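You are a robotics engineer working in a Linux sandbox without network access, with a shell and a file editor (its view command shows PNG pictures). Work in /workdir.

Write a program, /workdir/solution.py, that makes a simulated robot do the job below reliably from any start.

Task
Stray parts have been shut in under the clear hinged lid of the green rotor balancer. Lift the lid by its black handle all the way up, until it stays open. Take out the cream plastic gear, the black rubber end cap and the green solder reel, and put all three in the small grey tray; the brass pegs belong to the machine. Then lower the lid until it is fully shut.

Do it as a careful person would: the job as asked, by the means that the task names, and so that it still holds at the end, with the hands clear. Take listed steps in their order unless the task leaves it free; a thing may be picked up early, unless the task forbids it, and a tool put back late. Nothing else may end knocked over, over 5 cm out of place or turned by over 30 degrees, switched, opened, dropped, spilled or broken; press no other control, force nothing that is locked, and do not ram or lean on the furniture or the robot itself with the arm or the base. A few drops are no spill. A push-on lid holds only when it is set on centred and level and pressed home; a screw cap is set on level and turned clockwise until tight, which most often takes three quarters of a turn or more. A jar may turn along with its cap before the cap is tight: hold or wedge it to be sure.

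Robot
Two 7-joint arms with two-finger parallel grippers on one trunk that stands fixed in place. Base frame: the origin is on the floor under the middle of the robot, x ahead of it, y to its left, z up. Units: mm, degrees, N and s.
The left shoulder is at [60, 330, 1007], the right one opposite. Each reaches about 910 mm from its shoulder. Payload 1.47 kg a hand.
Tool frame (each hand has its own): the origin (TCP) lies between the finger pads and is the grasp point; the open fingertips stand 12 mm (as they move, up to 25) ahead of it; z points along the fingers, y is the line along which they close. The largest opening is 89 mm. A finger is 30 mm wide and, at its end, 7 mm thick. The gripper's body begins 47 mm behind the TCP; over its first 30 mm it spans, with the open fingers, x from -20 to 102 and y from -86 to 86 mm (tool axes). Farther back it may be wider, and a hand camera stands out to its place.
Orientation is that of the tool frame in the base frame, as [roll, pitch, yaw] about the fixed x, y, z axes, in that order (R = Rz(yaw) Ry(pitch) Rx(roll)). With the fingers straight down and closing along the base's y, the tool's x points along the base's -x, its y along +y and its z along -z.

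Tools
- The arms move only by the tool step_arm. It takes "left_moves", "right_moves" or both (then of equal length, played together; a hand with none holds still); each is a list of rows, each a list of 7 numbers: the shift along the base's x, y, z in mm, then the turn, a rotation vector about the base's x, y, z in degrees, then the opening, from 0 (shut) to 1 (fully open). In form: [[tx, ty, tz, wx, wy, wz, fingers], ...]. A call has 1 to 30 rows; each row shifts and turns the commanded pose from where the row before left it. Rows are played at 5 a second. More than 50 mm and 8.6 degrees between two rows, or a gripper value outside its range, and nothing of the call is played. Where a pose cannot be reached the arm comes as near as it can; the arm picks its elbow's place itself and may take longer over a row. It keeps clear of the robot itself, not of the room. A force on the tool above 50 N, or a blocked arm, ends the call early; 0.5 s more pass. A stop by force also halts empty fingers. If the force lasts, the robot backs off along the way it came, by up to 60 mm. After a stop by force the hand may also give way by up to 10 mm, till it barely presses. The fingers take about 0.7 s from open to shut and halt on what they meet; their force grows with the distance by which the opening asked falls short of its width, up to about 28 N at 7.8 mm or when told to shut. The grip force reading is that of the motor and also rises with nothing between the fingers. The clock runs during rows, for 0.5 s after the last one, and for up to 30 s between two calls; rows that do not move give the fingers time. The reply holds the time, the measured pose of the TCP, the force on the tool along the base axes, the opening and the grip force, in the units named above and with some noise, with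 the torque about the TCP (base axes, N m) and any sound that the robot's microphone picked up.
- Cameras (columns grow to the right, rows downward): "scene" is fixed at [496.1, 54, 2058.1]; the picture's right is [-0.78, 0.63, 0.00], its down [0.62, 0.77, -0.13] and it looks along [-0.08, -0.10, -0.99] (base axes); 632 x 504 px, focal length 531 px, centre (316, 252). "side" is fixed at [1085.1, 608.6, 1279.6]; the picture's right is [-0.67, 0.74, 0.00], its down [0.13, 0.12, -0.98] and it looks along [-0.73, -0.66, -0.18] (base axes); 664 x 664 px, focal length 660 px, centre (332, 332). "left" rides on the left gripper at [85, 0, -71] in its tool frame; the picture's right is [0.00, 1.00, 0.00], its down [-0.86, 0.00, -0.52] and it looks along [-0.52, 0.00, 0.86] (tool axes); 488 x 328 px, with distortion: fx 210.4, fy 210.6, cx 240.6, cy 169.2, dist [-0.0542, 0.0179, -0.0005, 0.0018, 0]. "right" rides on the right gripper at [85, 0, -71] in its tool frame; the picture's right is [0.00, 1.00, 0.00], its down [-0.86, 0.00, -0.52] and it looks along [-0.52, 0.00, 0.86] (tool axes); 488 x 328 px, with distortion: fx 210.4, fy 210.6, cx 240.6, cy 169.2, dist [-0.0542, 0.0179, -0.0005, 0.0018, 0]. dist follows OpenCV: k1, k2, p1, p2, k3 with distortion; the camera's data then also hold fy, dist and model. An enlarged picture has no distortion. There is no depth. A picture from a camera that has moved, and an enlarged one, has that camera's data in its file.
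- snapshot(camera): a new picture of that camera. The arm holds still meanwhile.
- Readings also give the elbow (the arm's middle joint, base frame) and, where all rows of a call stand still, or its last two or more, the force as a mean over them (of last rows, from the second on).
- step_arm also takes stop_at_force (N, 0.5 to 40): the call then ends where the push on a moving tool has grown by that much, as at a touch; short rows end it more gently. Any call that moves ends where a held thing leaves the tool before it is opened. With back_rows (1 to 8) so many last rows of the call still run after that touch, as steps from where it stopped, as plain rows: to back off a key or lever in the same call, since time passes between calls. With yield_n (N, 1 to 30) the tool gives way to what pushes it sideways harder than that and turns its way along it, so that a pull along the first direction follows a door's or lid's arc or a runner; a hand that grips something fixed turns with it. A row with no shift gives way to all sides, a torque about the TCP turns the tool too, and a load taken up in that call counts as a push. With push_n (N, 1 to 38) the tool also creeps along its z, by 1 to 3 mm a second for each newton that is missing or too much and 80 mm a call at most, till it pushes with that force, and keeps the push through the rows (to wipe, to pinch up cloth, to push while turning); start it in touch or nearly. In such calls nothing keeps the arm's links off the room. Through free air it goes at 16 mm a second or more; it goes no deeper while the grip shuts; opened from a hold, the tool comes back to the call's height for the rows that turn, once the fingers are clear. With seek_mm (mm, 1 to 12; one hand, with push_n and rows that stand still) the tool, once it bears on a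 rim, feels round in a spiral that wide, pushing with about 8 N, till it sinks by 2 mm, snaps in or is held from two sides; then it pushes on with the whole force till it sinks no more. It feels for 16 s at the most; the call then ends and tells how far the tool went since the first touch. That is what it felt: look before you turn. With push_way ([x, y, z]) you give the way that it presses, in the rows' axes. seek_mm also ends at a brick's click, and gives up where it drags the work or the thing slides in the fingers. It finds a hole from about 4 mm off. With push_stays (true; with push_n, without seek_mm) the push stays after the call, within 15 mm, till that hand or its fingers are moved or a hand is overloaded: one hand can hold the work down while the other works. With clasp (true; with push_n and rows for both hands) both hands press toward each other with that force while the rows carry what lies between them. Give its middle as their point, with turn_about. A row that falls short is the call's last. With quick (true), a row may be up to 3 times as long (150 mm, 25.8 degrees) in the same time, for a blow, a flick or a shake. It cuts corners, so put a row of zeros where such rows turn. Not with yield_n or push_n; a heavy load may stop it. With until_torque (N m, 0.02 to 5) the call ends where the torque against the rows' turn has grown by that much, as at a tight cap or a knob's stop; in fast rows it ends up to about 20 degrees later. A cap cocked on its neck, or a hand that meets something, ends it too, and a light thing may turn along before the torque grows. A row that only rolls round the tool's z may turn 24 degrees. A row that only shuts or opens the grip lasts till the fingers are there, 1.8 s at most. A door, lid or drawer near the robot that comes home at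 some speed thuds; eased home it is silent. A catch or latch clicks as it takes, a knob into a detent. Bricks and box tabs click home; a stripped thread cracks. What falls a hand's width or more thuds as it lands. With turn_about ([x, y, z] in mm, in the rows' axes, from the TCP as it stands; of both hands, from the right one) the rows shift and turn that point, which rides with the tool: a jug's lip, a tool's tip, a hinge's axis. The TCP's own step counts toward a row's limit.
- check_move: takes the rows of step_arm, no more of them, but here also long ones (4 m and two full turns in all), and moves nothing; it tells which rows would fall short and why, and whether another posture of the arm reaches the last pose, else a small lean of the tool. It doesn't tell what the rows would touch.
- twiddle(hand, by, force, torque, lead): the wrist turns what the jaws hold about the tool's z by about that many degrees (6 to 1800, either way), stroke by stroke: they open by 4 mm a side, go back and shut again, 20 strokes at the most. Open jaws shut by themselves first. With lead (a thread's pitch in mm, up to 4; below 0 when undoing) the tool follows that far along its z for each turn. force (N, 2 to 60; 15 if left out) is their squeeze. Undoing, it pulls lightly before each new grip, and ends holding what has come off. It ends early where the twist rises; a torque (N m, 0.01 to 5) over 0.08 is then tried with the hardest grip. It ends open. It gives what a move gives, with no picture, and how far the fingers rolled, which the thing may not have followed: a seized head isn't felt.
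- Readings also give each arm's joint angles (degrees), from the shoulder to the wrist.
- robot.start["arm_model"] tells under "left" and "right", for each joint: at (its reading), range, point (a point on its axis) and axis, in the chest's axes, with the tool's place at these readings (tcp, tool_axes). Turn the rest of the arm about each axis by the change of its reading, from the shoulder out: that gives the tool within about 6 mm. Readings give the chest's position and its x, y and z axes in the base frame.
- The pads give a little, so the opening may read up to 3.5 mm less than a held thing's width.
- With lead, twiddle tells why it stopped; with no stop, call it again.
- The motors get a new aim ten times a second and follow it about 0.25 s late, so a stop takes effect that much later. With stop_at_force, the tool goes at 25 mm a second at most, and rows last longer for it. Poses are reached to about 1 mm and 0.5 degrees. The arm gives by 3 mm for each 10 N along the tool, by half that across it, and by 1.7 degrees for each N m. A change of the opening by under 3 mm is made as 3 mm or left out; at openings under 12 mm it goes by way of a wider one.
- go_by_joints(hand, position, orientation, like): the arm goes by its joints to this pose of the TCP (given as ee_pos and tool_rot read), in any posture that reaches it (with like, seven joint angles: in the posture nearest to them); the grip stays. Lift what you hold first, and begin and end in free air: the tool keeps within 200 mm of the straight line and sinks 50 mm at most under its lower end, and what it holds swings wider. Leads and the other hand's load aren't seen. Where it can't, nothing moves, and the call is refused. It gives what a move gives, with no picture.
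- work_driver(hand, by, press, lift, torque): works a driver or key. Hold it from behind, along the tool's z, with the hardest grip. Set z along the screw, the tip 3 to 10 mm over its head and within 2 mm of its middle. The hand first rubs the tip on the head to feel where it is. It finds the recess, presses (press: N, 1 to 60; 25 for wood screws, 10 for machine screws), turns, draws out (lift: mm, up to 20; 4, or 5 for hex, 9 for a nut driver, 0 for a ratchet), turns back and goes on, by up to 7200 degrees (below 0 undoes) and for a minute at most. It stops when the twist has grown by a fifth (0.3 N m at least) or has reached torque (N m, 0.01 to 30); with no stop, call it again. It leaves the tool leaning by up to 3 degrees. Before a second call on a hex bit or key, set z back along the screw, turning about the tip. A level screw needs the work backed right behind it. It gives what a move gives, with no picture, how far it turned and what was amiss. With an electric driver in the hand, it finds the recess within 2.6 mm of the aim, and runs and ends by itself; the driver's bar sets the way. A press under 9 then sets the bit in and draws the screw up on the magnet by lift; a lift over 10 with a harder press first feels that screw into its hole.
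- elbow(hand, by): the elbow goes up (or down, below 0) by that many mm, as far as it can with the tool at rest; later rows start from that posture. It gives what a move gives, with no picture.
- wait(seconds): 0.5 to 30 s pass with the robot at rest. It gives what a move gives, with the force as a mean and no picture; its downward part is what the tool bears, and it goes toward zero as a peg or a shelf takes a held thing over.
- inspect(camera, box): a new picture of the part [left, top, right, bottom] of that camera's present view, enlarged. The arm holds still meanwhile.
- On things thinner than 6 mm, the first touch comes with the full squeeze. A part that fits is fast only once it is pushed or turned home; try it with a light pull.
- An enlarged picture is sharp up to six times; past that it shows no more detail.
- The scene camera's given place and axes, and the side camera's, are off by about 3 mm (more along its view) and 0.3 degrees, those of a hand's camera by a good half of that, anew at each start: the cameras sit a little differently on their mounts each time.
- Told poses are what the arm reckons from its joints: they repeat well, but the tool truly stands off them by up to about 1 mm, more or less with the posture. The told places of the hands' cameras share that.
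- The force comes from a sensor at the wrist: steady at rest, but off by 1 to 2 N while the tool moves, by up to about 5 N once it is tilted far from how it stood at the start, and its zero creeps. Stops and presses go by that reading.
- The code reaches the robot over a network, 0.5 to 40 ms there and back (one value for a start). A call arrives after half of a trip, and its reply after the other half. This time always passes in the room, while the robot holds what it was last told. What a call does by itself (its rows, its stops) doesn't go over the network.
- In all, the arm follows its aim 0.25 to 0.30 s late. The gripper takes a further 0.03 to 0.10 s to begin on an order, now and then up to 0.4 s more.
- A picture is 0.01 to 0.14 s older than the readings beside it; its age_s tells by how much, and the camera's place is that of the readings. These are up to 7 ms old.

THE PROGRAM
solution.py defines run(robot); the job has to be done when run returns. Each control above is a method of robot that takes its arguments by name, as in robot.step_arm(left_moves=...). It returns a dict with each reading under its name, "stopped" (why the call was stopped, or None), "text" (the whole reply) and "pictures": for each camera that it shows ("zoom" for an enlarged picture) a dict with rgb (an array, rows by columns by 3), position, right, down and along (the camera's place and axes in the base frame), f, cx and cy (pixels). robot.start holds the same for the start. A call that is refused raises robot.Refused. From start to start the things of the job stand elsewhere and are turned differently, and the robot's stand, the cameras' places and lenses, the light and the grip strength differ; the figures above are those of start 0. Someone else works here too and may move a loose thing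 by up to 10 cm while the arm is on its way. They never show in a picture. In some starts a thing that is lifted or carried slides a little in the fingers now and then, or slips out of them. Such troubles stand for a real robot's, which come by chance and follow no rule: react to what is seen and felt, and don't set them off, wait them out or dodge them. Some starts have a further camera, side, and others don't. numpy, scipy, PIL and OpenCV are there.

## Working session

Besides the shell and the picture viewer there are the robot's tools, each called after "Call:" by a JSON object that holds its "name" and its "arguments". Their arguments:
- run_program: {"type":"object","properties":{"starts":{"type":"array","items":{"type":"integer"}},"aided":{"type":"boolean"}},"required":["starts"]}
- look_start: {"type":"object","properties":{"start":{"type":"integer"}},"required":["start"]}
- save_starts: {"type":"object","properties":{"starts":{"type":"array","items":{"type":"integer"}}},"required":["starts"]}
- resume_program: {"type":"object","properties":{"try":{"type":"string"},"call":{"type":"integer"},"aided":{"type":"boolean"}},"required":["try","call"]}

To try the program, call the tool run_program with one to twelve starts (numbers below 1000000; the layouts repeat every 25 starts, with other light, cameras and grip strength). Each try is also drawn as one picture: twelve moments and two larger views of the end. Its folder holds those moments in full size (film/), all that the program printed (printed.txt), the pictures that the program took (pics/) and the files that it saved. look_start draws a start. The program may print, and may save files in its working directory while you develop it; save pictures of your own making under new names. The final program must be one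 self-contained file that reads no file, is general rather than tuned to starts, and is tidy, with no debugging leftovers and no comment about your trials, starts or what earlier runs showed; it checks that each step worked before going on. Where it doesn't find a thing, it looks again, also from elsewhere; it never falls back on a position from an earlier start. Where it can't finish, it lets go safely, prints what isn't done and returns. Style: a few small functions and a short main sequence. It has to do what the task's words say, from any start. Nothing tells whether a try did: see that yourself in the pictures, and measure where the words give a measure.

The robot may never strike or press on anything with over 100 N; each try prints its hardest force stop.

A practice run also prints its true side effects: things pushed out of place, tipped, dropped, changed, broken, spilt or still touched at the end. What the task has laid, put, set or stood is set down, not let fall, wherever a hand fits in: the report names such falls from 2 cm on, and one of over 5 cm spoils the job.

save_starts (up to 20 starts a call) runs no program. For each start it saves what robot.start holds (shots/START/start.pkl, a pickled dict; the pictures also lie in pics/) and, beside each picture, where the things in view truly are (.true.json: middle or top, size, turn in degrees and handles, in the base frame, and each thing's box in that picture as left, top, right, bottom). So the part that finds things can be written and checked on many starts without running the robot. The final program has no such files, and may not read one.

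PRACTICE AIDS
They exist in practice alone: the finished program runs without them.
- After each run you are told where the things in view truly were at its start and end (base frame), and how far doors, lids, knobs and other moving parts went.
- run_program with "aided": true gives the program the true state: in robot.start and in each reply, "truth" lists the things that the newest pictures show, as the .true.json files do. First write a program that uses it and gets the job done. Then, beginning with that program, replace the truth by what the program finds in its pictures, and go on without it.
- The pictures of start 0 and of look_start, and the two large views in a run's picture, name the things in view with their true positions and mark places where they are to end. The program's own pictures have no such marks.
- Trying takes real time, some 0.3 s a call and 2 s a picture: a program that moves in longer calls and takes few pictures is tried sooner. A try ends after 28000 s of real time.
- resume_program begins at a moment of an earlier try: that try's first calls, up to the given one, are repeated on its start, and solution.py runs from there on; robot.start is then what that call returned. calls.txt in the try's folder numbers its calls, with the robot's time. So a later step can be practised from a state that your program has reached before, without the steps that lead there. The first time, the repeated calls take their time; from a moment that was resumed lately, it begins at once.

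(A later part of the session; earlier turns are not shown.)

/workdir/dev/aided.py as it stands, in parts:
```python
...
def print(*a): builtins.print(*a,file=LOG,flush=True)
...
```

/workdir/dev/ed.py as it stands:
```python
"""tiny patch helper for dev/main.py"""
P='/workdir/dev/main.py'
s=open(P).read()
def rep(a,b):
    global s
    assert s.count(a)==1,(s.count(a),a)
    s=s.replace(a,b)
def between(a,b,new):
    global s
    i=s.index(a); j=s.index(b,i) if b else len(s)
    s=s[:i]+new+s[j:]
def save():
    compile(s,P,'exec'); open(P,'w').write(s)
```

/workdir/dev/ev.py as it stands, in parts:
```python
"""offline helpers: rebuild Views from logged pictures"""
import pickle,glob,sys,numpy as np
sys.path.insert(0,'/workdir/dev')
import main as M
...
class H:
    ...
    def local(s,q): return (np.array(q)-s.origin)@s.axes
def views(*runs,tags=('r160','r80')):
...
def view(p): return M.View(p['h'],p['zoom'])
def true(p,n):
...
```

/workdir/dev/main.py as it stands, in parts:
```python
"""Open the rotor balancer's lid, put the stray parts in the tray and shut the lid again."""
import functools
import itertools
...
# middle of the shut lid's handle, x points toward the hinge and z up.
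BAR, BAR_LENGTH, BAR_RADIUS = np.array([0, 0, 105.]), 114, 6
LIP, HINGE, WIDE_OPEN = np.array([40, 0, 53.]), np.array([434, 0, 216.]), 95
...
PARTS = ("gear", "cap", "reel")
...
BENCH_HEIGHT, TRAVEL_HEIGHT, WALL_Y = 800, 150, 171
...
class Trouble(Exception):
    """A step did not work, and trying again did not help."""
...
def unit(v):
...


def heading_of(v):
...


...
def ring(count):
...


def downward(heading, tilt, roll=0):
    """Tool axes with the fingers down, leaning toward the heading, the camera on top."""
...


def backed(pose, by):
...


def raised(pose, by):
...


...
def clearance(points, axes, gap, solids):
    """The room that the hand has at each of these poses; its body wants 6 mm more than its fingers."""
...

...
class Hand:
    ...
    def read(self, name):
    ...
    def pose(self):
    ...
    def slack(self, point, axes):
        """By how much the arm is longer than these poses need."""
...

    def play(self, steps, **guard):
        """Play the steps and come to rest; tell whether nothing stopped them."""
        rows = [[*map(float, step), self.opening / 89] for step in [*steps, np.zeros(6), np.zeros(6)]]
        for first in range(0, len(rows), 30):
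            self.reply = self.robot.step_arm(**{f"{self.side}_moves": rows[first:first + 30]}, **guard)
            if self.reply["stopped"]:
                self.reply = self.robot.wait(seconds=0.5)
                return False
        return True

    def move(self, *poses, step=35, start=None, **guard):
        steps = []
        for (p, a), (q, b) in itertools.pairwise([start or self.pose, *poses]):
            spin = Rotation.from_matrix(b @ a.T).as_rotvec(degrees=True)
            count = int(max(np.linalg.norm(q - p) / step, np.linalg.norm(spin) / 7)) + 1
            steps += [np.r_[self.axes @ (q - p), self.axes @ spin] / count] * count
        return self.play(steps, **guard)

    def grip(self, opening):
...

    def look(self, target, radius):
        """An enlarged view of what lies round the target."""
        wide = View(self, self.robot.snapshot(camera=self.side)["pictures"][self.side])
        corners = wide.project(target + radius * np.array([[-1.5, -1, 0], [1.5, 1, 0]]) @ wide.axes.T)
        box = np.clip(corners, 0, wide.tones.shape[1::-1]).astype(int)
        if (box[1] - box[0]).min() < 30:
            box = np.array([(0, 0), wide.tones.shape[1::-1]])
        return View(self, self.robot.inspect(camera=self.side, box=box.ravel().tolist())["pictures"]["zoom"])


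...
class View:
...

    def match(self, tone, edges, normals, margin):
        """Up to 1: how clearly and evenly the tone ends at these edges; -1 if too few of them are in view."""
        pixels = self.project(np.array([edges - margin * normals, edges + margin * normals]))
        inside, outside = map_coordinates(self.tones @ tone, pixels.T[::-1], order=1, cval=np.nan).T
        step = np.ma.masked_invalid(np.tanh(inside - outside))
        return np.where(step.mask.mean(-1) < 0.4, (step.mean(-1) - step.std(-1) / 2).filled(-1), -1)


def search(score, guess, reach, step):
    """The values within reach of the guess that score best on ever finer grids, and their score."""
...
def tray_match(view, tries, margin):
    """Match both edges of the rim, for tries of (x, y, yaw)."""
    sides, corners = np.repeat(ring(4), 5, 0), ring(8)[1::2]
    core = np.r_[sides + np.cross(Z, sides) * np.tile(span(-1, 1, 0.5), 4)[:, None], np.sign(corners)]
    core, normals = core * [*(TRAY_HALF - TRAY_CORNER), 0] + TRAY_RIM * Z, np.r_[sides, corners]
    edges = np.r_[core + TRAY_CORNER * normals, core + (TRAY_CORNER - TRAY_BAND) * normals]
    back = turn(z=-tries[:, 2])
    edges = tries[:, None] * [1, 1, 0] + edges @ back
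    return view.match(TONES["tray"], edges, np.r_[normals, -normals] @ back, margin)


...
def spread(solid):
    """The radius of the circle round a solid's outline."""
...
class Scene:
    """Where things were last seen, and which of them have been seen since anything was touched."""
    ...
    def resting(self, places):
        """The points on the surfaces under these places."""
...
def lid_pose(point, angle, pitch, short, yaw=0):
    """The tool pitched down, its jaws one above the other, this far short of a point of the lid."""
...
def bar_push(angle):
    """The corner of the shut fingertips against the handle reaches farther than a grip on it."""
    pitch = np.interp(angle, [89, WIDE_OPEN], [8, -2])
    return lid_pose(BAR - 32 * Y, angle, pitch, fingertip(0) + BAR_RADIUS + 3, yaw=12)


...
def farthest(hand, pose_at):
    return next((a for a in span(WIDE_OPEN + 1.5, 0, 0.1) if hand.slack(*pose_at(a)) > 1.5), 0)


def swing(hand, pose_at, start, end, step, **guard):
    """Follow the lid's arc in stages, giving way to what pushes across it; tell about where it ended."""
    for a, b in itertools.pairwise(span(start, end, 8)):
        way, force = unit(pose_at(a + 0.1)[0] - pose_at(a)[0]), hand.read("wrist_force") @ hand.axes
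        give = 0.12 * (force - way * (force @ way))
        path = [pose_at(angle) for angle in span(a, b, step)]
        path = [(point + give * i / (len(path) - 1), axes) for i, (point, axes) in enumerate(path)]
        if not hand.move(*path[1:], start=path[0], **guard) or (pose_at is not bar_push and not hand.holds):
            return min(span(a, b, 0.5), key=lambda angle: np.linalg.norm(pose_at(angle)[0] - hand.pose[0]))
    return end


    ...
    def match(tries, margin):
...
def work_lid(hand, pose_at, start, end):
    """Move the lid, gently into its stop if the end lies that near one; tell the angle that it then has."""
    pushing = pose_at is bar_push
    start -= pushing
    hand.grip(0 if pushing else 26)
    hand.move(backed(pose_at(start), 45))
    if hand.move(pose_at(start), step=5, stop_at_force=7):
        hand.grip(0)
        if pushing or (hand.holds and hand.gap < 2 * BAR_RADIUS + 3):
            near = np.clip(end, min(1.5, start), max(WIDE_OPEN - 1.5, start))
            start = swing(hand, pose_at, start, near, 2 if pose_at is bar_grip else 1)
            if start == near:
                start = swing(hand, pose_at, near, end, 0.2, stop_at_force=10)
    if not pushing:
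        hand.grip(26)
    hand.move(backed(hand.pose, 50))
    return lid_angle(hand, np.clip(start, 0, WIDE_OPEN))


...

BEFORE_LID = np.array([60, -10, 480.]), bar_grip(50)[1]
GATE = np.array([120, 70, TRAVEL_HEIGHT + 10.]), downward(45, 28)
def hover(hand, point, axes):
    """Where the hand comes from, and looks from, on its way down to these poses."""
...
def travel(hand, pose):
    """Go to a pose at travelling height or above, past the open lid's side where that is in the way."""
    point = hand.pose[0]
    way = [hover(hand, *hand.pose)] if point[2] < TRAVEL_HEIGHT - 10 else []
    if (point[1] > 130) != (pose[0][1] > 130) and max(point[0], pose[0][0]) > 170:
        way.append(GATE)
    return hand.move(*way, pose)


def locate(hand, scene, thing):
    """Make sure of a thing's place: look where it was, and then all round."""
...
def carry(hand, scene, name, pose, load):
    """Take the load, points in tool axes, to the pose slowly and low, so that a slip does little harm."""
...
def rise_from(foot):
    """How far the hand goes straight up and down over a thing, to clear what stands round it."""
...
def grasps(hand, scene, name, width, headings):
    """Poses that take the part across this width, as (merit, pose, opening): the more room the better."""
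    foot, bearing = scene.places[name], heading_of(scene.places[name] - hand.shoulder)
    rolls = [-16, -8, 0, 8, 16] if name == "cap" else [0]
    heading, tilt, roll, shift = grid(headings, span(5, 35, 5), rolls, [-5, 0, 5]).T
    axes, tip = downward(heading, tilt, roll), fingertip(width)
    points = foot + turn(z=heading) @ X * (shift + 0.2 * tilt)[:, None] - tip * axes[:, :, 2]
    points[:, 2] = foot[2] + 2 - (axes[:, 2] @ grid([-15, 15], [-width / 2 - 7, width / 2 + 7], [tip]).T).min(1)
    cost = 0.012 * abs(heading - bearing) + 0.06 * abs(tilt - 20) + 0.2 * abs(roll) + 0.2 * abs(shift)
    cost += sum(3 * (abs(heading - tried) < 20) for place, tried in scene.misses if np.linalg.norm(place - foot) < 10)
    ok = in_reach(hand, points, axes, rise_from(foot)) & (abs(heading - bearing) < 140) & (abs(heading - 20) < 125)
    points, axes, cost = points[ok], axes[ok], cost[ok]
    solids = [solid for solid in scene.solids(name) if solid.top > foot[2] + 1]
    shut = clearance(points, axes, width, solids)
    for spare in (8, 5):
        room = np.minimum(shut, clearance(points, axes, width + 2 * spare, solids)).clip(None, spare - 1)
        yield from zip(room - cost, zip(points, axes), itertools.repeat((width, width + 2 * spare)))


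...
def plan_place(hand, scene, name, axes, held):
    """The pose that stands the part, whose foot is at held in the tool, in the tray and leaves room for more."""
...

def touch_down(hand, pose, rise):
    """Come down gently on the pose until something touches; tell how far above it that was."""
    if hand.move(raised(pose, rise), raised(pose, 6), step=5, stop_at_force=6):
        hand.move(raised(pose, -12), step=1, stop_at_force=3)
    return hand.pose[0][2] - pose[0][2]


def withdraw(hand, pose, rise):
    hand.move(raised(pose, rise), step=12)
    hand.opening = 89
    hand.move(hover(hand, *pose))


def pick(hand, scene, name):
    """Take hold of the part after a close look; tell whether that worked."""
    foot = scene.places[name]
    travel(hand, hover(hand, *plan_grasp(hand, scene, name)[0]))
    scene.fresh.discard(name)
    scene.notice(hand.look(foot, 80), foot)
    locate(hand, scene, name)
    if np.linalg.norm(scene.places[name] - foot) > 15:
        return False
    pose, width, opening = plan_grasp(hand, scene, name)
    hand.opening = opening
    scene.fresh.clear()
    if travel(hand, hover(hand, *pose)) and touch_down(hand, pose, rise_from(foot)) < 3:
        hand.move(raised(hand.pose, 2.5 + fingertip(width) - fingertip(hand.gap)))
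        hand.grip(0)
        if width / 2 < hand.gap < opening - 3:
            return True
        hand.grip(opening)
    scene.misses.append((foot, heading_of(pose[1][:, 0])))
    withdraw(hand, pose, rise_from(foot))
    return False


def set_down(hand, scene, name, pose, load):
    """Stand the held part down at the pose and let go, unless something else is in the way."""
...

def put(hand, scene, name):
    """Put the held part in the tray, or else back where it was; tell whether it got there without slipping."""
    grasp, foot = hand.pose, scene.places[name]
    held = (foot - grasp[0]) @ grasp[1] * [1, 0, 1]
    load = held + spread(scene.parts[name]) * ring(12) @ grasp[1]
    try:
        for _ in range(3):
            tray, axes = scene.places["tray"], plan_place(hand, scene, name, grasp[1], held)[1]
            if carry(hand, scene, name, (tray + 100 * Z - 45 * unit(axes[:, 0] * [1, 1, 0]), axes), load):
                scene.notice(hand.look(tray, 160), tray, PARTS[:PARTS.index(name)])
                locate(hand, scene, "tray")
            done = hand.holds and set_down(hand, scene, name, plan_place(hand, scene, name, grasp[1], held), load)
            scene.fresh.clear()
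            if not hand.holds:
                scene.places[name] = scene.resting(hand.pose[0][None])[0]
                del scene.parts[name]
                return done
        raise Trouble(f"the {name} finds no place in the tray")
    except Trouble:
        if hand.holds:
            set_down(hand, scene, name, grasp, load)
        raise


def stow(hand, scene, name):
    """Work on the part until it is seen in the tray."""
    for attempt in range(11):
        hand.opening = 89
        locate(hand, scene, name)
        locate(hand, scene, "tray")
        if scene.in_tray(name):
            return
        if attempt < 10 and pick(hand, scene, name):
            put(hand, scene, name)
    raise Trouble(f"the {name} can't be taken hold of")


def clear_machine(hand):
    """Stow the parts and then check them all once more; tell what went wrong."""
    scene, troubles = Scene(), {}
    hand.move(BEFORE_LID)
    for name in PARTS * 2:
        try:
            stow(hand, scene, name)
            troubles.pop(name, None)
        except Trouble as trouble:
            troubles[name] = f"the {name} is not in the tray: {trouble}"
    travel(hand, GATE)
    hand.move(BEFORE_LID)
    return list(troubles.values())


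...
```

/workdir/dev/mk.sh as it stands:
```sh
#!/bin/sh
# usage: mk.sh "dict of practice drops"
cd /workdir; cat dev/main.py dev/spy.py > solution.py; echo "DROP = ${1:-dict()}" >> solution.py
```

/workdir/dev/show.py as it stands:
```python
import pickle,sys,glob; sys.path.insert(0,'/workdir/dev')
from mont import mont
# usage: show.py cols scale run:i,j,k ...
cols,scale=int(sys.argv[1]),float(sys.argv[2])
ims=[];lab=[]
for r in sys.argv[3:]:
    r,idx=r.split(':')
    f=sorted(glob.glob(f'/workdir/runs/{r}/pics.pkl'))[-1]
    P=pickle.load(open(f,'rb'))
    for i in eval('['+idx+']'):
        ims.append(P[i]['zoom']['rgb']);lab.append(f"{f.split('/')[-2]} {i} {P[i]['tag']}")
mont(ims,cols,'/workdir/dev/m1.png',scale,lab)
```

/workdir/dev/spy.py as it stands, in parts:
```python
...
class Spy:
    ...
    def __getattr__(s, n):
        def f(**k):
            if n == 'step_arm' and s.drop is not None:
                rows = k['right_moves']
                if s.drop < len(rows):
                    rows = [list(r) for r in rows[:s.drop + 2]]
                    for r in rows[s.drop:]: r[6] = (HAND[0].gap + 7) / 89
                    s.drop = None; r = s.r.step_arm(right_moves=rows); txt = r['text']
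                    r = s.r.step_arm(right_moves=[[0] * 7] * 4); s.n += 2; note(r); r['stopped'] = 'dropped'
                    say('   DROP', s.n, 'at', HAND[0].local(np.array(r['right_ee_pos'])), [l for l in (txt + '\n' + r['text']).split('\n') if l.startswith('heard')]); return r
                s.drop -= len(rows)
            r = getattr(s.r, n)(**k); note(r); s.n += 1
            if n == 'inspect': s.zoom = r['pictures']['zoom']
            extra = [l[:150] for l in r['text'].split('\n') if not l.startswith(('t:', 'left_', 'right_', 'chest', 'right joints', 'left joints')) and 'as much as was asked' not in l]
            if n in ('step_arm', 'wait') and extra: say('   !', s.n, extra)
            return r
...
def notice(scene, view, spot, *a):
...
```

```bash
cd /workdir && python - <<'E'
import sys; sys.path.insert(0,'/workdir/dev')
from ed import *
between('    def play(','    def move(','''    def play(self, steps, **guard):
        """Play the steps and come to rest; tell whether the hand got to their end."""
        rows = np.c_[[*steps, np.zeros(6), np.zeros(6)], np.full(len(steps) + 2, self.opening / 89)]
        for some in np.split(rows, range(30, len(rows), 30)):
            goal = self.read("ee_pos") + some[:, :3].sum(0)
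            self.reply = self.robot.step_arm(**{f"{self.side}_moves": some.tolist()}, **guard)
            if self.reply["stopped"] or np.linalg.norm(self.read("ee_pos") - goal) > 12:
                self.reply = self.robot.wait(seconds=0.5)
                return False
        return True

''')
rep('''    def look(self, target''','''    def unwind(self, refuge):
        """Bring the elbow back on top, at the refuge if it has far to go: the shoulder's joints creep to their ends."""
        if abs(self.read("joint angles")[2]) > 35:
            self.move(refuge)
        joints, position = self.read("joint angles"), self.read("ee_pos")
        if abs(joints[2]) > 18:
            joints[:3] = heading_of(position - self.base), joints[1] * np.cos(np.radians(joints[2])), 0
            with contextlib.suppress(self.robot.Refused):
                self.reply = self.robot.go_by_joints(hand=self.side, position=position.tolist(),
                                                     orientation=self.read("tool_rot").tolist(), like=joints.tolist())

    def look(self, target''')
rep('import functools','import contextlib\nimport functools')
rep('''give = 0.12 * (force - way * (force @ way))''','''give = 0.12 * (force - way * (force @ way)) * hand.holds''')
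rep('''giving way to what pushes across it; tell about where it ended.''','''a grip giving way to what pushes across it; tell about where it ended.''')
rep('''    hand.grip(0 if pushing else 26)
''','''    hand.unwind(backed(hand.pose, 120))
    hand.grip(0 if pushing else 26)
''')
between('BEFORE_LID =','GATE =','''BEFORE_LID = np.array([40, 0, 400.]), downward(30, 25)
''')
rep('''    point = hand.pose[0]
    way = [hover(hand, *hand.pose)] if point[2] < TRAVEL_HEIGHT - 10 else []
    if (point[1] > 130) != (pose[0][1] > 130) and max(point[0], pose[0][0]) > 170:
        way.append(GATE)
    return hand.move(*way, pose)
''','''    if hand.pose[0][2] < TRAVEL_HEIGHT - 10:
        hand.move(hover(hand, *hand.pose))
    if not hand.holds:
        hand.unwind(BEFORE_LID)
    start, end = hand.pose[0], pose[0]
    round_lid = (start[1] > 130) != (end[1] > 130) and max(start[0], end[0]) > 170 and start[2] < 300
    return hand.move(*[GATE] * int(round_lid), pose)
''')
rep('''    shut = clearance(points, axes, width, solids)
''','''    shut = np.minimum(clearance(points, axes, width, solids), clearance(*hover(hand, points, axes), 89, solids) - 8)
''')
between('def touch_down','def pick','''def touch_down(hand, pose, rise):
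    """Come down gently on the pose until something touches; tell by how much the hand is above or beside it."""
    if hand.move(raised(pose, rise), raised(pose, 6), step=5, stop_at_force=6):
        hand.move(raised(pose, -12), step=1, stop_at_force=3)
    miss = hand.pose[0] - pose[0]
    return max(miss[2], np.hypot(*miss[:2]) - 2)


def withdraw(hand, rise):
    hand.move(raised(hand.pose, rise), step=12)
    hand.opening = 89


def let_go(hand):
    """Set down whatever the hand holds where it is."""
    if hand.holds:
        hand.move(raised(hand.pose, -hand.pose[0][2]), step=3, stop_at_force=4)
        hand.grip(hand.gap + 10)
        hand.move(backed(hand.pose, 60), step=12)


''')
rep('''    withdraw(hand, pose, rise_from(foot))
''','''    withdraw(hand, rise_from(foot))
''')
rep('''            withdraw(hand, pose, rise)
            return True
        hand.move(raised(pose, rise), step=12)
    return False
''','''            withdraw(hand, rise)
        else:
            hand.move(raised(hand.pose, 30), step=12)
''')
between('def put(','def stow','''def put(hand, scene, name):
    """Put the held part in the tray, or else back where it was."""
    grasp, foot = hand.pose, scene.places[name]
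    held = (foot - grasp[0]) @ grasp[1] * [1, 0, 1]
    load = held + spread(scene.parts[name]) * ring(12) @ grasp[1]
    try:
        for _ in range(3):
            tray, axes = scene.places["tray"], plan_place(hand, scene, name, grasp[1], held)[1]
            if carry(hand, scene, name, (tray + 100 * Z - 45 * unit(axes[:, 0] * [1, 1, 0]), axes), load):
                scene.notice(hand.look(tray, 160), tray, PARTS[:PARTS.index(name)])
                locate(hand, scene, "tray")
            if hand.holds:
                set_down(hand, scene, name, plan_place(hand, scene, name, grasp[1], held), load)
            scene.fresh.clear()
            if not hand.holds:
                scene.places[name] = scene.resting(hand.pose[0][None])[0]
                del scene.parts[name]
                return
        raise Trouble(f"the {name} finds no place in the tray")
    except Trouble:
        if hand.holds:
            set_down(hand, scene, name, grasp, load)
        let_go(hand)
        raise


''')
rep('''    scene, troubles = Scene(), {}
    hand.move(BEFORE_LID)
''','''    scene, troubles = Scene(), {}
    hand.move(BEFORE_LID)
''')
rep('''    travel(hand, GATE)
    hand.move(BEFORE_LID)
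''','''    travel(hand, BEFORE_LID)
    hand.unwind(BEFORE_LID)
''')
save()
E
sed -i "s/if n in ('step_arm', 'wait') and extra: say('   !', s.n, extra)/extra = [l for l in extra if not l.startswith('stops so far')]\n            if n in ('step_arm', 'wait') and extra: say('   !', s.n, extra)\n            if n == 'go_by_joints': say('   unwind', s.n, HAND[0].read('joint angles').round().astype(int).tolist()[:3], '->', np.round(r['right_joint angles']).astype(int).tolist(), extra)/" dev/spy.py; dev/mk.sh
```

```text
(no output)
```

Call:
{"name": "run_program", "arguments": {"starts": [33,30], "aided": true}}

```text
start 33: the program ran to its end; ended at 299 s after 174 calls; force stops 0; side effects: none; picture: runs/014_start33/film.png
truly, at the start (base frame, mm): rotor balancer guard middle [680.0, -130.0, 983.0], turned to -0.0 degrees (shut 0.0, open 95.0); nylon planet gear middle [692.0, -41.0, 872.0], turned 13.0 degrees; parts tray middle [535.0, 223.0, 825.0], turned 163.0 degrees; axle end cap middle [738.0, -219.0, 878.0], turned 110.0 degrees; solder reel middle [744.0, -139.0, 881.0], turned -69.0 degrees; rotor balancer power switch middle [578.0, -379.0, 870.0], turned to -0.0 degrees (shut 0.0, open 90.0)
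truly, at the end (base frame, mm): rotor balancer guard middle [680.0, -130.0, 983.0], turned to -0.0 degrees (shut 0.0, open 95.0); nylon planet gear middle [591.0, 217.0, 810.0], turned -16.0 degrees; parts tray middle [535.0, 223.0, 825.0], turned 163.0 degrees; axle end cap middle [559.0, 176.0, 816.0], turned 173.0 degrees; solder reel middle [510.0, 217.0, 819.0], turned -35.0 degrees; rotor balancer power switch middle [578.0, -379.0, 870.0], turned to -0.0 degrees (shut 0.0, open 90.0); rotor balancer spindle middle [710.0, -130.0, 860.0], turned to -0.3 degrees (shut 0.0, open 360.0); rotor balancer start button middle [583.0, -455.0, 870.0], slid to -0.0 (shut 0.0, open 4.0); rotor bench rules drawer middle [573.0, -211.0, 686.0], slid to 0.0 (shut 0.0, open 332.0)
truly, parts that move: rotor balancer guard turns from 0 (shut) to 95 (open) degrees: -0 at the start, -0 to 94 on the way, -0 at the end; rotor balancer power switch turns from 0 (shut) to 90 (open) degrees: -0 at the start, -0 to -0 on the way, -0 at the end; rotor balancer spindle turns from 0 (shut) to 360 (open) degrees: 0 at the start, -0.3 to 0 on the way, -0.3 at the end; rotor balancer start button slides from 0 (shut) to 4 (open) mm: -0 at the start, -0 to -0 on the way, -0 at the end; rotor bench rules drawer slides from 0 (shut) to 332 (open) mm: 0 at the start, 0 to 0 on the way, 0 at the end; rotor balancer stop button slides from 0 (shut) to 4 (open) mm: -0 at the start, -0 to -0 on the way, -0 at the end; gauss meter zero button slides from 0 (shut) to 4 (open) mm: -0 at the start, -0 to -0 on the way, -0 at the end; gauss meter power switch turns from 0 (shut) to 90 (open) degrees: -0 at the start, -0 to -0 on the way, -0 at the end

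start 30: the program ran to its end; ended at 331 s after 194 calls; force stops 0; side effects: none; picture: runs/014_start30/film.png
truly, at the start (base frame, mm): rotor balancer guard middle [630.0, -30.0, 983.0], turned to -0.0 degrees (shut 0.0, open 95.0); nylon planet gear middle [575.0, -29.0, 872.0], turned -42.0 degrees; parts tray middle [526.0, 277.0, 825.0], turned -175.0 degrees; axle end cap middle [665.0, -68.0, 878.0], turned -151.0 degrees; solder reel middle [703.0, 14.0, 881.0], turned -8.0 degrees; rotor balancer power switch middle [528.0, -279.0, 870.0], turned to -0.0 degrees (shut 0.0, open 90.0); rotor balancer start button middle [533.0, -355.0, 870.0], slid to -0.0 (shut 0.0, open 4.0); rotor balancer stop button middle [533.0, -426.0, 870.0], slid to -0.0 (shut 0.0, open 4.0)
truly, at the end (base frame, mm): rotor balancer guard middle [630.0, -30.0, 983.0], turned to -0.0 degrees (shut 0.0, open 95.0); nylon planet gear middle [472.0, 273.0, 810.0], turned -69.0 degrees; parts tray middle [526.0, 277.0, 825.0], turned -175.0 degrees; axle end cap middle [489.0, 233.0, 817.0], turned -78.0 degrees; solder reel middle [530.0, 289.0, 819.0], turned 16.0 degrees; rotor balancer power switch middle [528.0, -279.0, 870.0], turned to -0.0 degrees (shut 0.0, open 90.0); rotor balancer spindle middle [660.0, -30.0, 860.0], turned to -5.1 degrees (shut 0.0, open 360.0); rotor balancer start button middle [533.0, -355.0, 870.0], slid to -0.0 (shut 0.0, open 4.0); rotor bench rules drawer middle [523.0, -111.0, 686.0], slid to 0.0 (shut 0.0, open 332.0)
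truly, parts that move: rotor balancer guard turns from 0 (shut) to 95 (open) degrees: -0 at the start, -0 to 95 on the way, -0 at the end; rotor balancer power switch turns from 0 (shut) to 90 (open) degrees: -0 at the start, -0 to -0 on the way, -0 at the end; rotor balancer start button slides from 0 (shut) to 4 (open) mm: -0 at the start, -0 to -0 on the way, -0 at the end; rotor balancer stop button slides from 0 (shut) to 4 (open) mm: -0 at the start, -0 to -0 on the way, -0 at the end; rotor balancer spindle turns from 0 (shut) to 360 (open) degrees: 0 at the start, -5.1 to 0.1 on the way, -5.1 at the end; rotor bench rules drawer slides from 0 (shut) to 332 (open) mm: 0 at the start, 0 to 0 on the way, 0 at the end; gauss meter zero button slides from 0 (shut) to 4 (open) mm: -0 at the start, -0 to -0 on the way, -0 at the end; gauss meter power switch turns from 0 (shut) to 90 (open) degrees: -0 at the start, -0 to -0 on the way, -0 at the end
```

```bash
cd /workdir && sed -n '5,$p' runs/014_start30/log.txt | grep -v scores | cut -c1-200; grep -E "swing|lid_angle|unwind|!" runs/014_start33/log.txt | cut -c1-170 | head -14; grep "pic" runs/014_start33/log.txt | grep -E "at \[ ?4" | cut -c1-150
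```

```text
find_machine [] -> origin err [0.8 0.4 2.5] yaw 0.56 lens [0.1 1.1 0.1] #16 t 19.0 p [-104.    2.  209.] gap 88.8 q [66, -27, -1, 146, -55, 53, 7]
swing ['bar_grip', 0, 87.1, 2] -> 87.1 lid 87.5 F [-6.5 -2.9 -7.8] #31 t 46.1 p [287. -25. 646.] gap 11.5 q [36, 28, -15, 43, -34, 39, -51]
swing ['bar_grip', 87.1, 87.1, 0.2] -> 87.1 lid 87.5 F [-6.5 -2.9 -7.8] #31 t 46.1 p [287. -25. 646.] gap 11.5 q [36, 28, -15, 43, -34, 39, -51]
lid_angle [87.1] -> 86.7 lid 87.5 F [-0.1 -0.2  0.3] #36 t 50.5 p [203. -23. 660.] gap 88.8 q [48, 8, -17, 68, -50, 39, -39]
swing ['bar_push', 85.7, 93.5, 1] -> 93.5 lid 93.0 F [-6.9  0.3  0.5] #41 t 60.4 p [313. -38. 659.] gap 0.0 q [30, 27, -14, 52, -16, 13, -68]
swing ['bar_push', 93.5, 96.5, 0.2] -> 96.5 lid 95.0 F [-4.8  0.5  5.9] #42 t 64.3 p [334. -39. 667.] gap 0.0 q [26, 36, -12, 38, -13, 14, -71]
lid_angle [95.0] -> 94.0 lid 95.0 F [ 0.  -0.2  0.1] #46 t 67.2 p [225. -22. 671.] gap 88.8 q [51, 17, -28, 54, -32, 42, -51]
   unwind 48 [69, -10, -29] -> [40, -9, -3, 96, -4, 68, 7] []
   pic 7 #51 at [218.   0.  66.] [0.09, 0.39, 1.0, 1.0, 0.8, 0.54] gear [133.  -1.  66.] err 1 cap [221. -40.  66.] err 1 reel [261.  40.  66.] err 1
   unwind 52 [38, -2, -21] -> [38, -2, -21, 118, 31, 38, -55] []
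   pic 8 #55 at [ 80 330   0] [0.86, -1.0, 0.26, 0.32, 0.13, 0.16] tray [ 86. 306.   0.] err 0
   pic 9 #58 at [133.  -1.  66.] [0.03, -1.0, 1.0, 0.99, -1.0, 0.19] gear [132.  -0.  66.] err 1 cap [221. -39.  66.] err 3
   unwind 59 [50, 4, -22] -> [37, 4, -8, 118, 8, 39, -17] []
touch_down [35] -> -1.5 #63 t 97.5 p [129.  -3.  89.] gap 62.9 q [36, 17, -6, 116, 11, 28, -19]
pick ['gear'] -> True true (array([131.,   0.,  70.]), 0) hdg 40 #65 t 100.0 p [129.  -3.  94.] gap 47.5 q [36, 16, -6, 116, 11, 29, -19]
   pic 10 #69 at [ 86. 306.   0.] [-1.0, -1.0]
   pic 11 #73 at [ 86. 306.   0.] [0.82, -1.0, 0.22, 0.24, 0.12, 0.33] tray [ 86. 306.   0.] err 0
touch_down [60] -> 0.1 #77 t 128.1 p [ 29. 302.  32.] gap 47.5 q [72, 52, -21, 69, 2, 47, 48]
put ['gear'] -> None true (array([ 32., 302.,   8.]), 0) hdg 12 #80 t 132.8 p [ 29. 302.  93.] gap 57.1 q [72, 48, -21, 66, 1, 54, 47]
   unwind 82 [75, 36, -22] -> [64, 35, -7, 72, -12, 60, 52] []
   pic 12 #85 at [ 29. 302.   4.] [0.86, -1.0, 1.0, 0.34, 0.17, 0.16] tray [ 86. 306.   0.] err 0 gear [ 32. 302.   4.] err 1
   unwind 86 [26, 12, 23] -> [45, 12, 2, 112, 36, 32, -60] []
   pic 13 #89 at [221. -39.  66.] [0.05, 0.4, 0.27, 1.0, 0.74, 0.6] cap [221. -41.  66.] err 1 reel [260.  40.  66.] err 2
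   pic 14 #92 at [221. -41.  66.] [-0.02, -0.01, -0.46, 1.0, 0.26, 0.22] cap [222. -40.  66.] err 1
touch_down [35] -> -1.7 #96 t 160.8 p [218. -42.  92.] gap 41.3 q [32, 27, -10, 100, 9, 33, -7]
pick ['cap'] -> True true (array([222., -40.,  76.]), 0) hdg 24 #98 t 163.5 p [218. -42.  96.] gap 18.5 q [32, 27, -10, 100, 9, 34, -7]
   ! 99 ['stopped in row 19 (right hand): the held thing left the tool; the commanded pose is now the measured one']
put ['cap'] -> None true (array([162., 115.,  76.]), 99) hdg 33 #100 t 169.7 p [138. 110. 107.] gap 0.0 q [45, 27, -7, 97, 2, 35, 4]
   pic 15 #104 at [138. 110.  50.] [0.67, 0.43, 0.99, 0.71, 0.81, 0.61] tray [ 88. 304.   0.] err 3 gear [ 32. 300.   4.] err 2 cap [146. 147.  50.] err 1 reel [263.  38.  66.] err 3
   pic 16 #107 at [146. 147.  50.] [0.11, -1.0, -1.0, 0.76, 0.1, 0.11] cap [147. 147.  50.] err 0
touch_down [35] -> -1.6 #111 t 190.1 p [147. 141.  74.] gap 34.3 q [40, 48, -2, 62, 6, 67, -52]
pick ['cap'] -> True true (array([147., 145.,  61.]), 90) hdg 88 #113 t 192.6 p [147. 141.  77.] gap 16.8 q [40, 48, -2, 62, 6, 67, -52]
   ! 114 ['right hand out of reach, approached as far as the arm can: row 17 (row 17: the arm is stretched; short by 11.0 mm and 1.0 degrees)']
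touch_down [60] -> -0.2 #119 t 208.3 p [ 51. 259.  31.] gap 16.8 q [48, 55, 5, 57, 0, 64, -51]
put ['cap'] -> None true (array([ 49., 262.,  15.]), 90) hdg 102 #122 t 212.9 p [ 50. 258.  92.] gap 26.9 q [48, 53, 5, 52, 0, 73, -51]
   pic 17 #126 at [ 50. 258.   4.] [0.85, -1.0, 1.0, 0.83, 0.13, 0.18] tray [ 86. 306.   0.] err 0 gear [ 32. 302.   4.] err 1 cap [ 49. 262.   4.] err 0
   pic 18 #129 at [263.  38.  66.] [0.13, 0.51, 0.23, 0.35, 0.9, 0.55] reel [265.  36.  66.] err 1
   pic 19 #132 at [265.  36.  66.] [-0.02, -0.01, 0.1, 0.11, 0.88, 0.24] reel [264.  37.  66.] err 1
touch_down [35] -> -1.9 #136 t 236.9 p [261.  36.  87.] gap 70.3 q [35, 42, -10, 77, 8, 41, -1]
pick ['reel'] -> True true (array([264.,  38.,  79.]), 0) hdg 24 #138 t 239.4 p [260.  36.  93.] gap 53.5 q [35, 41, -10, 77, 8, 42, -1]
   pic 20 #142 at [ 86. 306.   0.] [0.48, -1.0, 0.89, 0.45] gear [ 32. 302.   4.] err 0
   pic 21 #146 at [ 86. 306.   0.] [0.67, -1.0, 1.0, 0.96, 0.11, 0.19] tray [ 86. 306.   0.] err 0 gear [ 32. 302.   4.] err 0 cap [ 49. 263.   4.] err 1
touch_down [60] -> 5.7 #150 t 264.6 p [ 89. 315.  37.] gap 53.3 q [56, 58, -7, 57, 7, 45, -3]
put ['reel'] -> None true (array([ 90., 318.,  17.]), 0) hdg 52 #153 t 269.3 p [ 88. 315.  98.] gap 63.6 q [56, 54, -7, 53, 6, 53, -2]
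   pic 22 #157 at [ 88. 315.   4.] [0.88, -1.0, 1.0, 0.97, 0.98] tray [ 87. 306.   0.] err 1 gear [ 33. 302.   4.] err 1 cap [ 49. 263.   4.] err 1 reel [ 91. 319.   4.] err 1
lid_angle [94.0] -> 94.0 lid 95.0 F [-0.2 -0.4  0.6] #161 t 280.0 p [226. -22. 671.] gap 88.3 q [29, 16, 5, 52, -49, 47, -46]
swing ['lip_grip', 94.0, 86.6, 1] -> 86.6 lid 88.0 F [4.6 1.1 4.1] #166 t 289.8 p [244. -22. 601.] gap 5.3 q [33, 8, -6, 78, -90, 26, -1]
swing ['lip_grip', 86.6, 86.6, 0.2] -> 86.6 lid 88.0 F [4.6 1.1 4.1] #166 t 289.8 p [244. -22. 601.] gap 5.3 q [33, 8, -6, 78, -90, 26, -1]
lid_angle [86.6] -> 87.1 lid 88.0 F [-0.2 -0.6  0.1] #171 t 294.2 p [199. -22. 658.] gap 88.8 q [35, 6, -2, 69, -56, 39, -36]
swing ['bar_grip', 87.1, 1.5, 2] -> 1.5 lid 2.1 F [-0.1  2.8  2.6] #186 t 320.9 p [-14. -19. 127.] gap 11.5 q [35, -11, 11, 147, -85, 32, 28]
swing ['bar_grip', 1.5, -1.5, 0.2] -> 0.0 lid -0.0 F [0.4 4.3 0.2] #188 t 325.4 p [-10. -19. 112.] gap 11.5 q [34, -8, 11, 146, -88, 31, 31]
lid_angle [0.0] -> -0.0 lid -0.0 F [-0.1 -0.1  0.3] #193 t 329.9 p [-77. -22. 170.] gap 88.8 q [42, -26, 14, 154, -64, 38, 13]
swing ['bar_grip', 0, 86.8, 2] -> 86.8 lid 87.2 F [-5.9 -1.5 -8.7] #31 t 46.4 p [284. -23. 645.] gap 11.5 q [27, 28, -20, 46, -15, 30, -66]
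swing ['bar_grip', 86.8, 86.8, 0.2] -> 86.8 lid 87.2 F [-5.9 -1.5 -8.7] #31 t 46.4 p [284. -23. 645.] gap 11.5 q [27, 28, -20, 46, -15, 30, -66]
lid_angle [86.8] -> 86.8 lid 87.2 F [-0.7 -1.1 -0.8] #36 t 50.9 p [200. -22. 659.] gap 88.9 q [41, 6, -25, 72, -36, 26, -51]
   unwind 37 [41, 6, -25] -> [25, 6, -8, 72, -40, 27, -50] []
swing ['bar_push', 85.8, 93.5, 1] -> 93.5 lid 92.6 F [-7.8 -0.3  0. ] #42 t 61.8 p [311. -39. 661.] gap 0.0 q [12, 33, 0, 42, 0, 15, -90]
swing ['bar_push', 93.5, 94.9, 0.2] -> 94.9 lid 94.0 F [-6.4 -0.5  1.6] #43 t 64.4 p [322. -39. 663.] gap 0.0 q [12, 40, 0, 32, 0, 16, -89]
lid_angle [94.9] -> 93.8 lid 94.0 F [-0.4 -0.9 -1.1] #47 t 67.3 p [225. -21. 670.] gap 88.5 q [33, 16, -20, 56, -22, 35, -63]
   unwind 49 [47, -11, -22] -> [27, -10, -5, 98, 2, 67, -8] []
   unwind 59 [43, 23, -22] -> [30, 22, -6, 94, 3, 45, -1] []
   unwind 81 [18, 18, 22] -> [34, 17, 5, 105, 33, 32, -57] []
   unwind 136 [18, 9, 26] -> [40, 8, 2, 117, 38, 30, -62] []
lid_angle [93.8] -> 93.8 lid 94.0 F [-0.6 -1.2 -1. ] #140 t 245.0 p [225. -21. 671.] gap 88.9 q [20, 15, -2, 56, -32, 36, -59]
swing ['lip_grip', 93.8, 86.3, 1] -> 86.3 lid 86.8 F [ 5.2 -0.5 -0.9] #145 t 256.1 p [243. -22. 598.] gap 4.9 q [38, 12, -30, 76, -83, 8, -1]
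swing ['lip_grip', 86.3, 86.3, 0.2] -> 86.3 lid 86.8 F [ 5.2 -0.5 -0.9] #145 t 256.1 p [243. -22. 598.] gap 4.9 q [38, 12, -30, 76, -83, 8, -1]
   pic 10 #69 at [ 44. 352.   0.] [0.97, -1.0] tray [ 44. 353.   0.] err 1
   pic 14 #97 at [ 44. 353.   0.] [0.96, -1.0, 1.0] tray [ 44. 353.   0.] err 2 gear [100. 347.   4.] err 2
   pic 18 #124 at [ 44. 352.   0.] [0.96, -1.0, 1.0, 0.89] tray [ 44. 353.   0.] err 2 gear [100. 347.   4.] err 2 cap [ 67. 307.   4.] err 1
```

```bash
cd /workdir && python dev/show.py 3 0.9 014_start30:10,20,16 014_start33:10,18 014_start30:15; grep -h find_machine runs/01[0-4]*/log.txt | cut -c20-95
```

```text
origin err [ 0.6 -0.5  0.5] yaw -0.47 lens [1.1 0.9 0.5] #16 t 19.1 p [-105.
origin err [-0.9 -0.2  0.4] yaw 0.56 lens [ 0.4 -0.5  0.2] #16 t 18.9 p [-10
origin err [-1.4  0.7 -0.1] yaw 0.09 lens [ 0.8 -0.7  0.3] #16 t 19.1 p [-10
origin err [-2.3 -0.2  0.9] yaw 0.00 lens [0.7 0.2 0.3] #16 t 18.7 p [-105.2
origin err [-0.4 -1.2  0.8] yaw -0.00 lens [ 2.2 -1.2  1. ] #16 t 18.9 p [-1
origin err [0.8 0.4 2.4] yaw 0.47 lens [0.1 1.1 0.1] #16 t 19.0 p [-105.    
origin err [ 1.  -0.8  2.3] yaw -0.19 lens [-0.6  0.7 -0.1] #16 t 19.2 p [-1
origin err [-0.5 -0.4  0.9] yaw 0.09 lens [-0.7  0.5 -0.2] #16 t 19.0 p [-10
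origin err [1.4 0.6 2.7] yaw -0.19 lens [2.1 0.4 0.9] #16 t 18.8 p [-101.4  
origin err [1.2 0.6 1.9] yaw 0.09 lens [0.5 1.  0.2] #16 t 19.1 p [-105.    
origin err [ 1.1 -0.9  1.9] yaw 0.28 lens [-0.4  0.7 -0.1] #16 t 19.3 p [-10
origin err [0.8 0.4 2.5] yaw 0.56 lens [0.1 1.1 0.1] #16 t 19.0 p [-104.    
origin err [ 1.1 -0.9  1.9] yaw 0.09 lens [-0.5  0.6 -0.2] #16 t 19.1 p [-10
```

View /workdir/dev/m1.png

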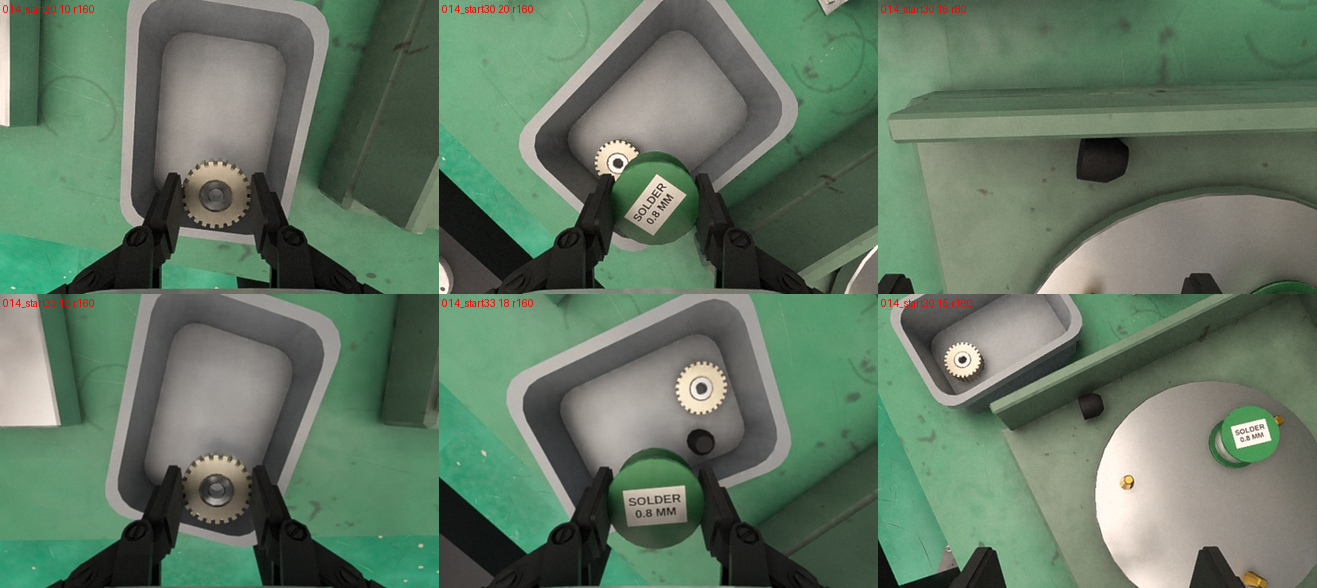

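```bash
cd /workdir && python - <<'E'
import sys; sys.path.insert(0,'/workdir/dev')
from ed import *
rep('np.array([0, 0, 105.]), 114','np.array([0, 0, 106.3]), 114')
rep('tray + 100 * Z - 45 * unit','tray + 108 * Z - 28 * unit')
rep('def match(self, tone, edges, normals, margin):','def match(self, tone, edges, normals, margin, hidden=0.4):')
rep('step.mask.mean(-1) < 0.4,','step.mask.mean(-1) < hidden,')
rep('np.r_[normals, -normals] @ back, margin)','np.r_[normals, -normals] @ back, margin, hidden=0.5)')
rep('lid_pose(BAR - 32 * Y, angle, pitch','lid_pose(BAR - 34 * Y + 2 * X, angle, pitch')
rep('hand.slack(*pose_at(a)) > 1.5','hand.slack(*pose_at(a)) > 1')
save()
E
cat > dev/test_tray.py <<'E'
import sys; sys.path.insert(0,'/workdir/dev')
from ev import *
from multiprocessing import Pool
def one(p):
    v=view(p); c,_,T=true(p,'tray')
    (x,y,yaw),s=M.search(lambda t,m:M.tray_match(v,t,m),p['target']*[1,1,0],[200,200,90],[8,8,6])
    return p['id'],p['holds'],round(float(s),2),round(float(np.hypot(x-c[0],y-c[1])),1),round(float(abs((yaw-T['yaw']+90)%180-90)),1),round(float(np.linalg.norm((p['target']-c)[:2])))
if __name__=='__main__':
    R=Pool(2).map(one,list(views(*sys.argv[2:]))[::int(sys.argv[1])])
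    print('false',sorted([r for r in R if r[3]>7],key=lambda r:-r[2])[:6])
    print('aimed',sorted([r for r in R if r[5]<15],key=lambda r:r[2])[:8])
    print('err',sorted([r for r in R if r[2]>M.SURE],key=lambda r:-r[3])[:6],len(R))
E
OMP_NUM_THREADS=1 python dev/test_tray.py 1 '01[014]_*'; dev/mk.sh "dict(gear=2,cap=3,reel=3)"
```

```text
false [('011_start30:41', False, 0.32, 395.5, 85.0, 419), ('011_start30:58', False, 0.23, 169.0, 6.5, 308), ('011_start30:97', False, 0.23, 395.1, 85.0, 419), ('011_start30:102', False, 0.23, 169.5, 6.5, 308), ('011_start28:32', False, 0.22, 170.1, 87.4, 270), ('011_start30:81', False, 0.22, 413.2, 4.2, 419)]
aimed [('011_start30:14', False, 0.15, 30.4, 5.8, 0), ('014_start30:20', True, 0.48, 1.6, 0.2, 0), ('011_start30:46', False, 0.49, 2.7, 0.1, 1), ('011_start26:18', True, 0.54, 1.2, 0.0, 1), ('011_start26:10', True, 0.58, 1.0, 0.4, 1), ('011_start27:18', True, 0.61, 2.0, 0.9, 2), ('011_start26:14', True, 0.62, 1.2, 0.8, 1), ('011_start26:19', False, 0.63, 1.0, 0.4, 1)]
err [('011_start28:7', False, 0.86, 3.4, 0.4, 50), ('011_start28:26', True, 0.89, 3.4, 0.4, 3), ('011_start30:87', False, 0.67, 3.0, 0.5, 127), ('011_start28:27', False, 0.88, 2.9, 0.8, 3), ('011_start28:22', True, 0.88, 2.8, 0.8, 3), ('011_start28:23', False, 0.86, 2.8, 0.8, 3)] 279
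```

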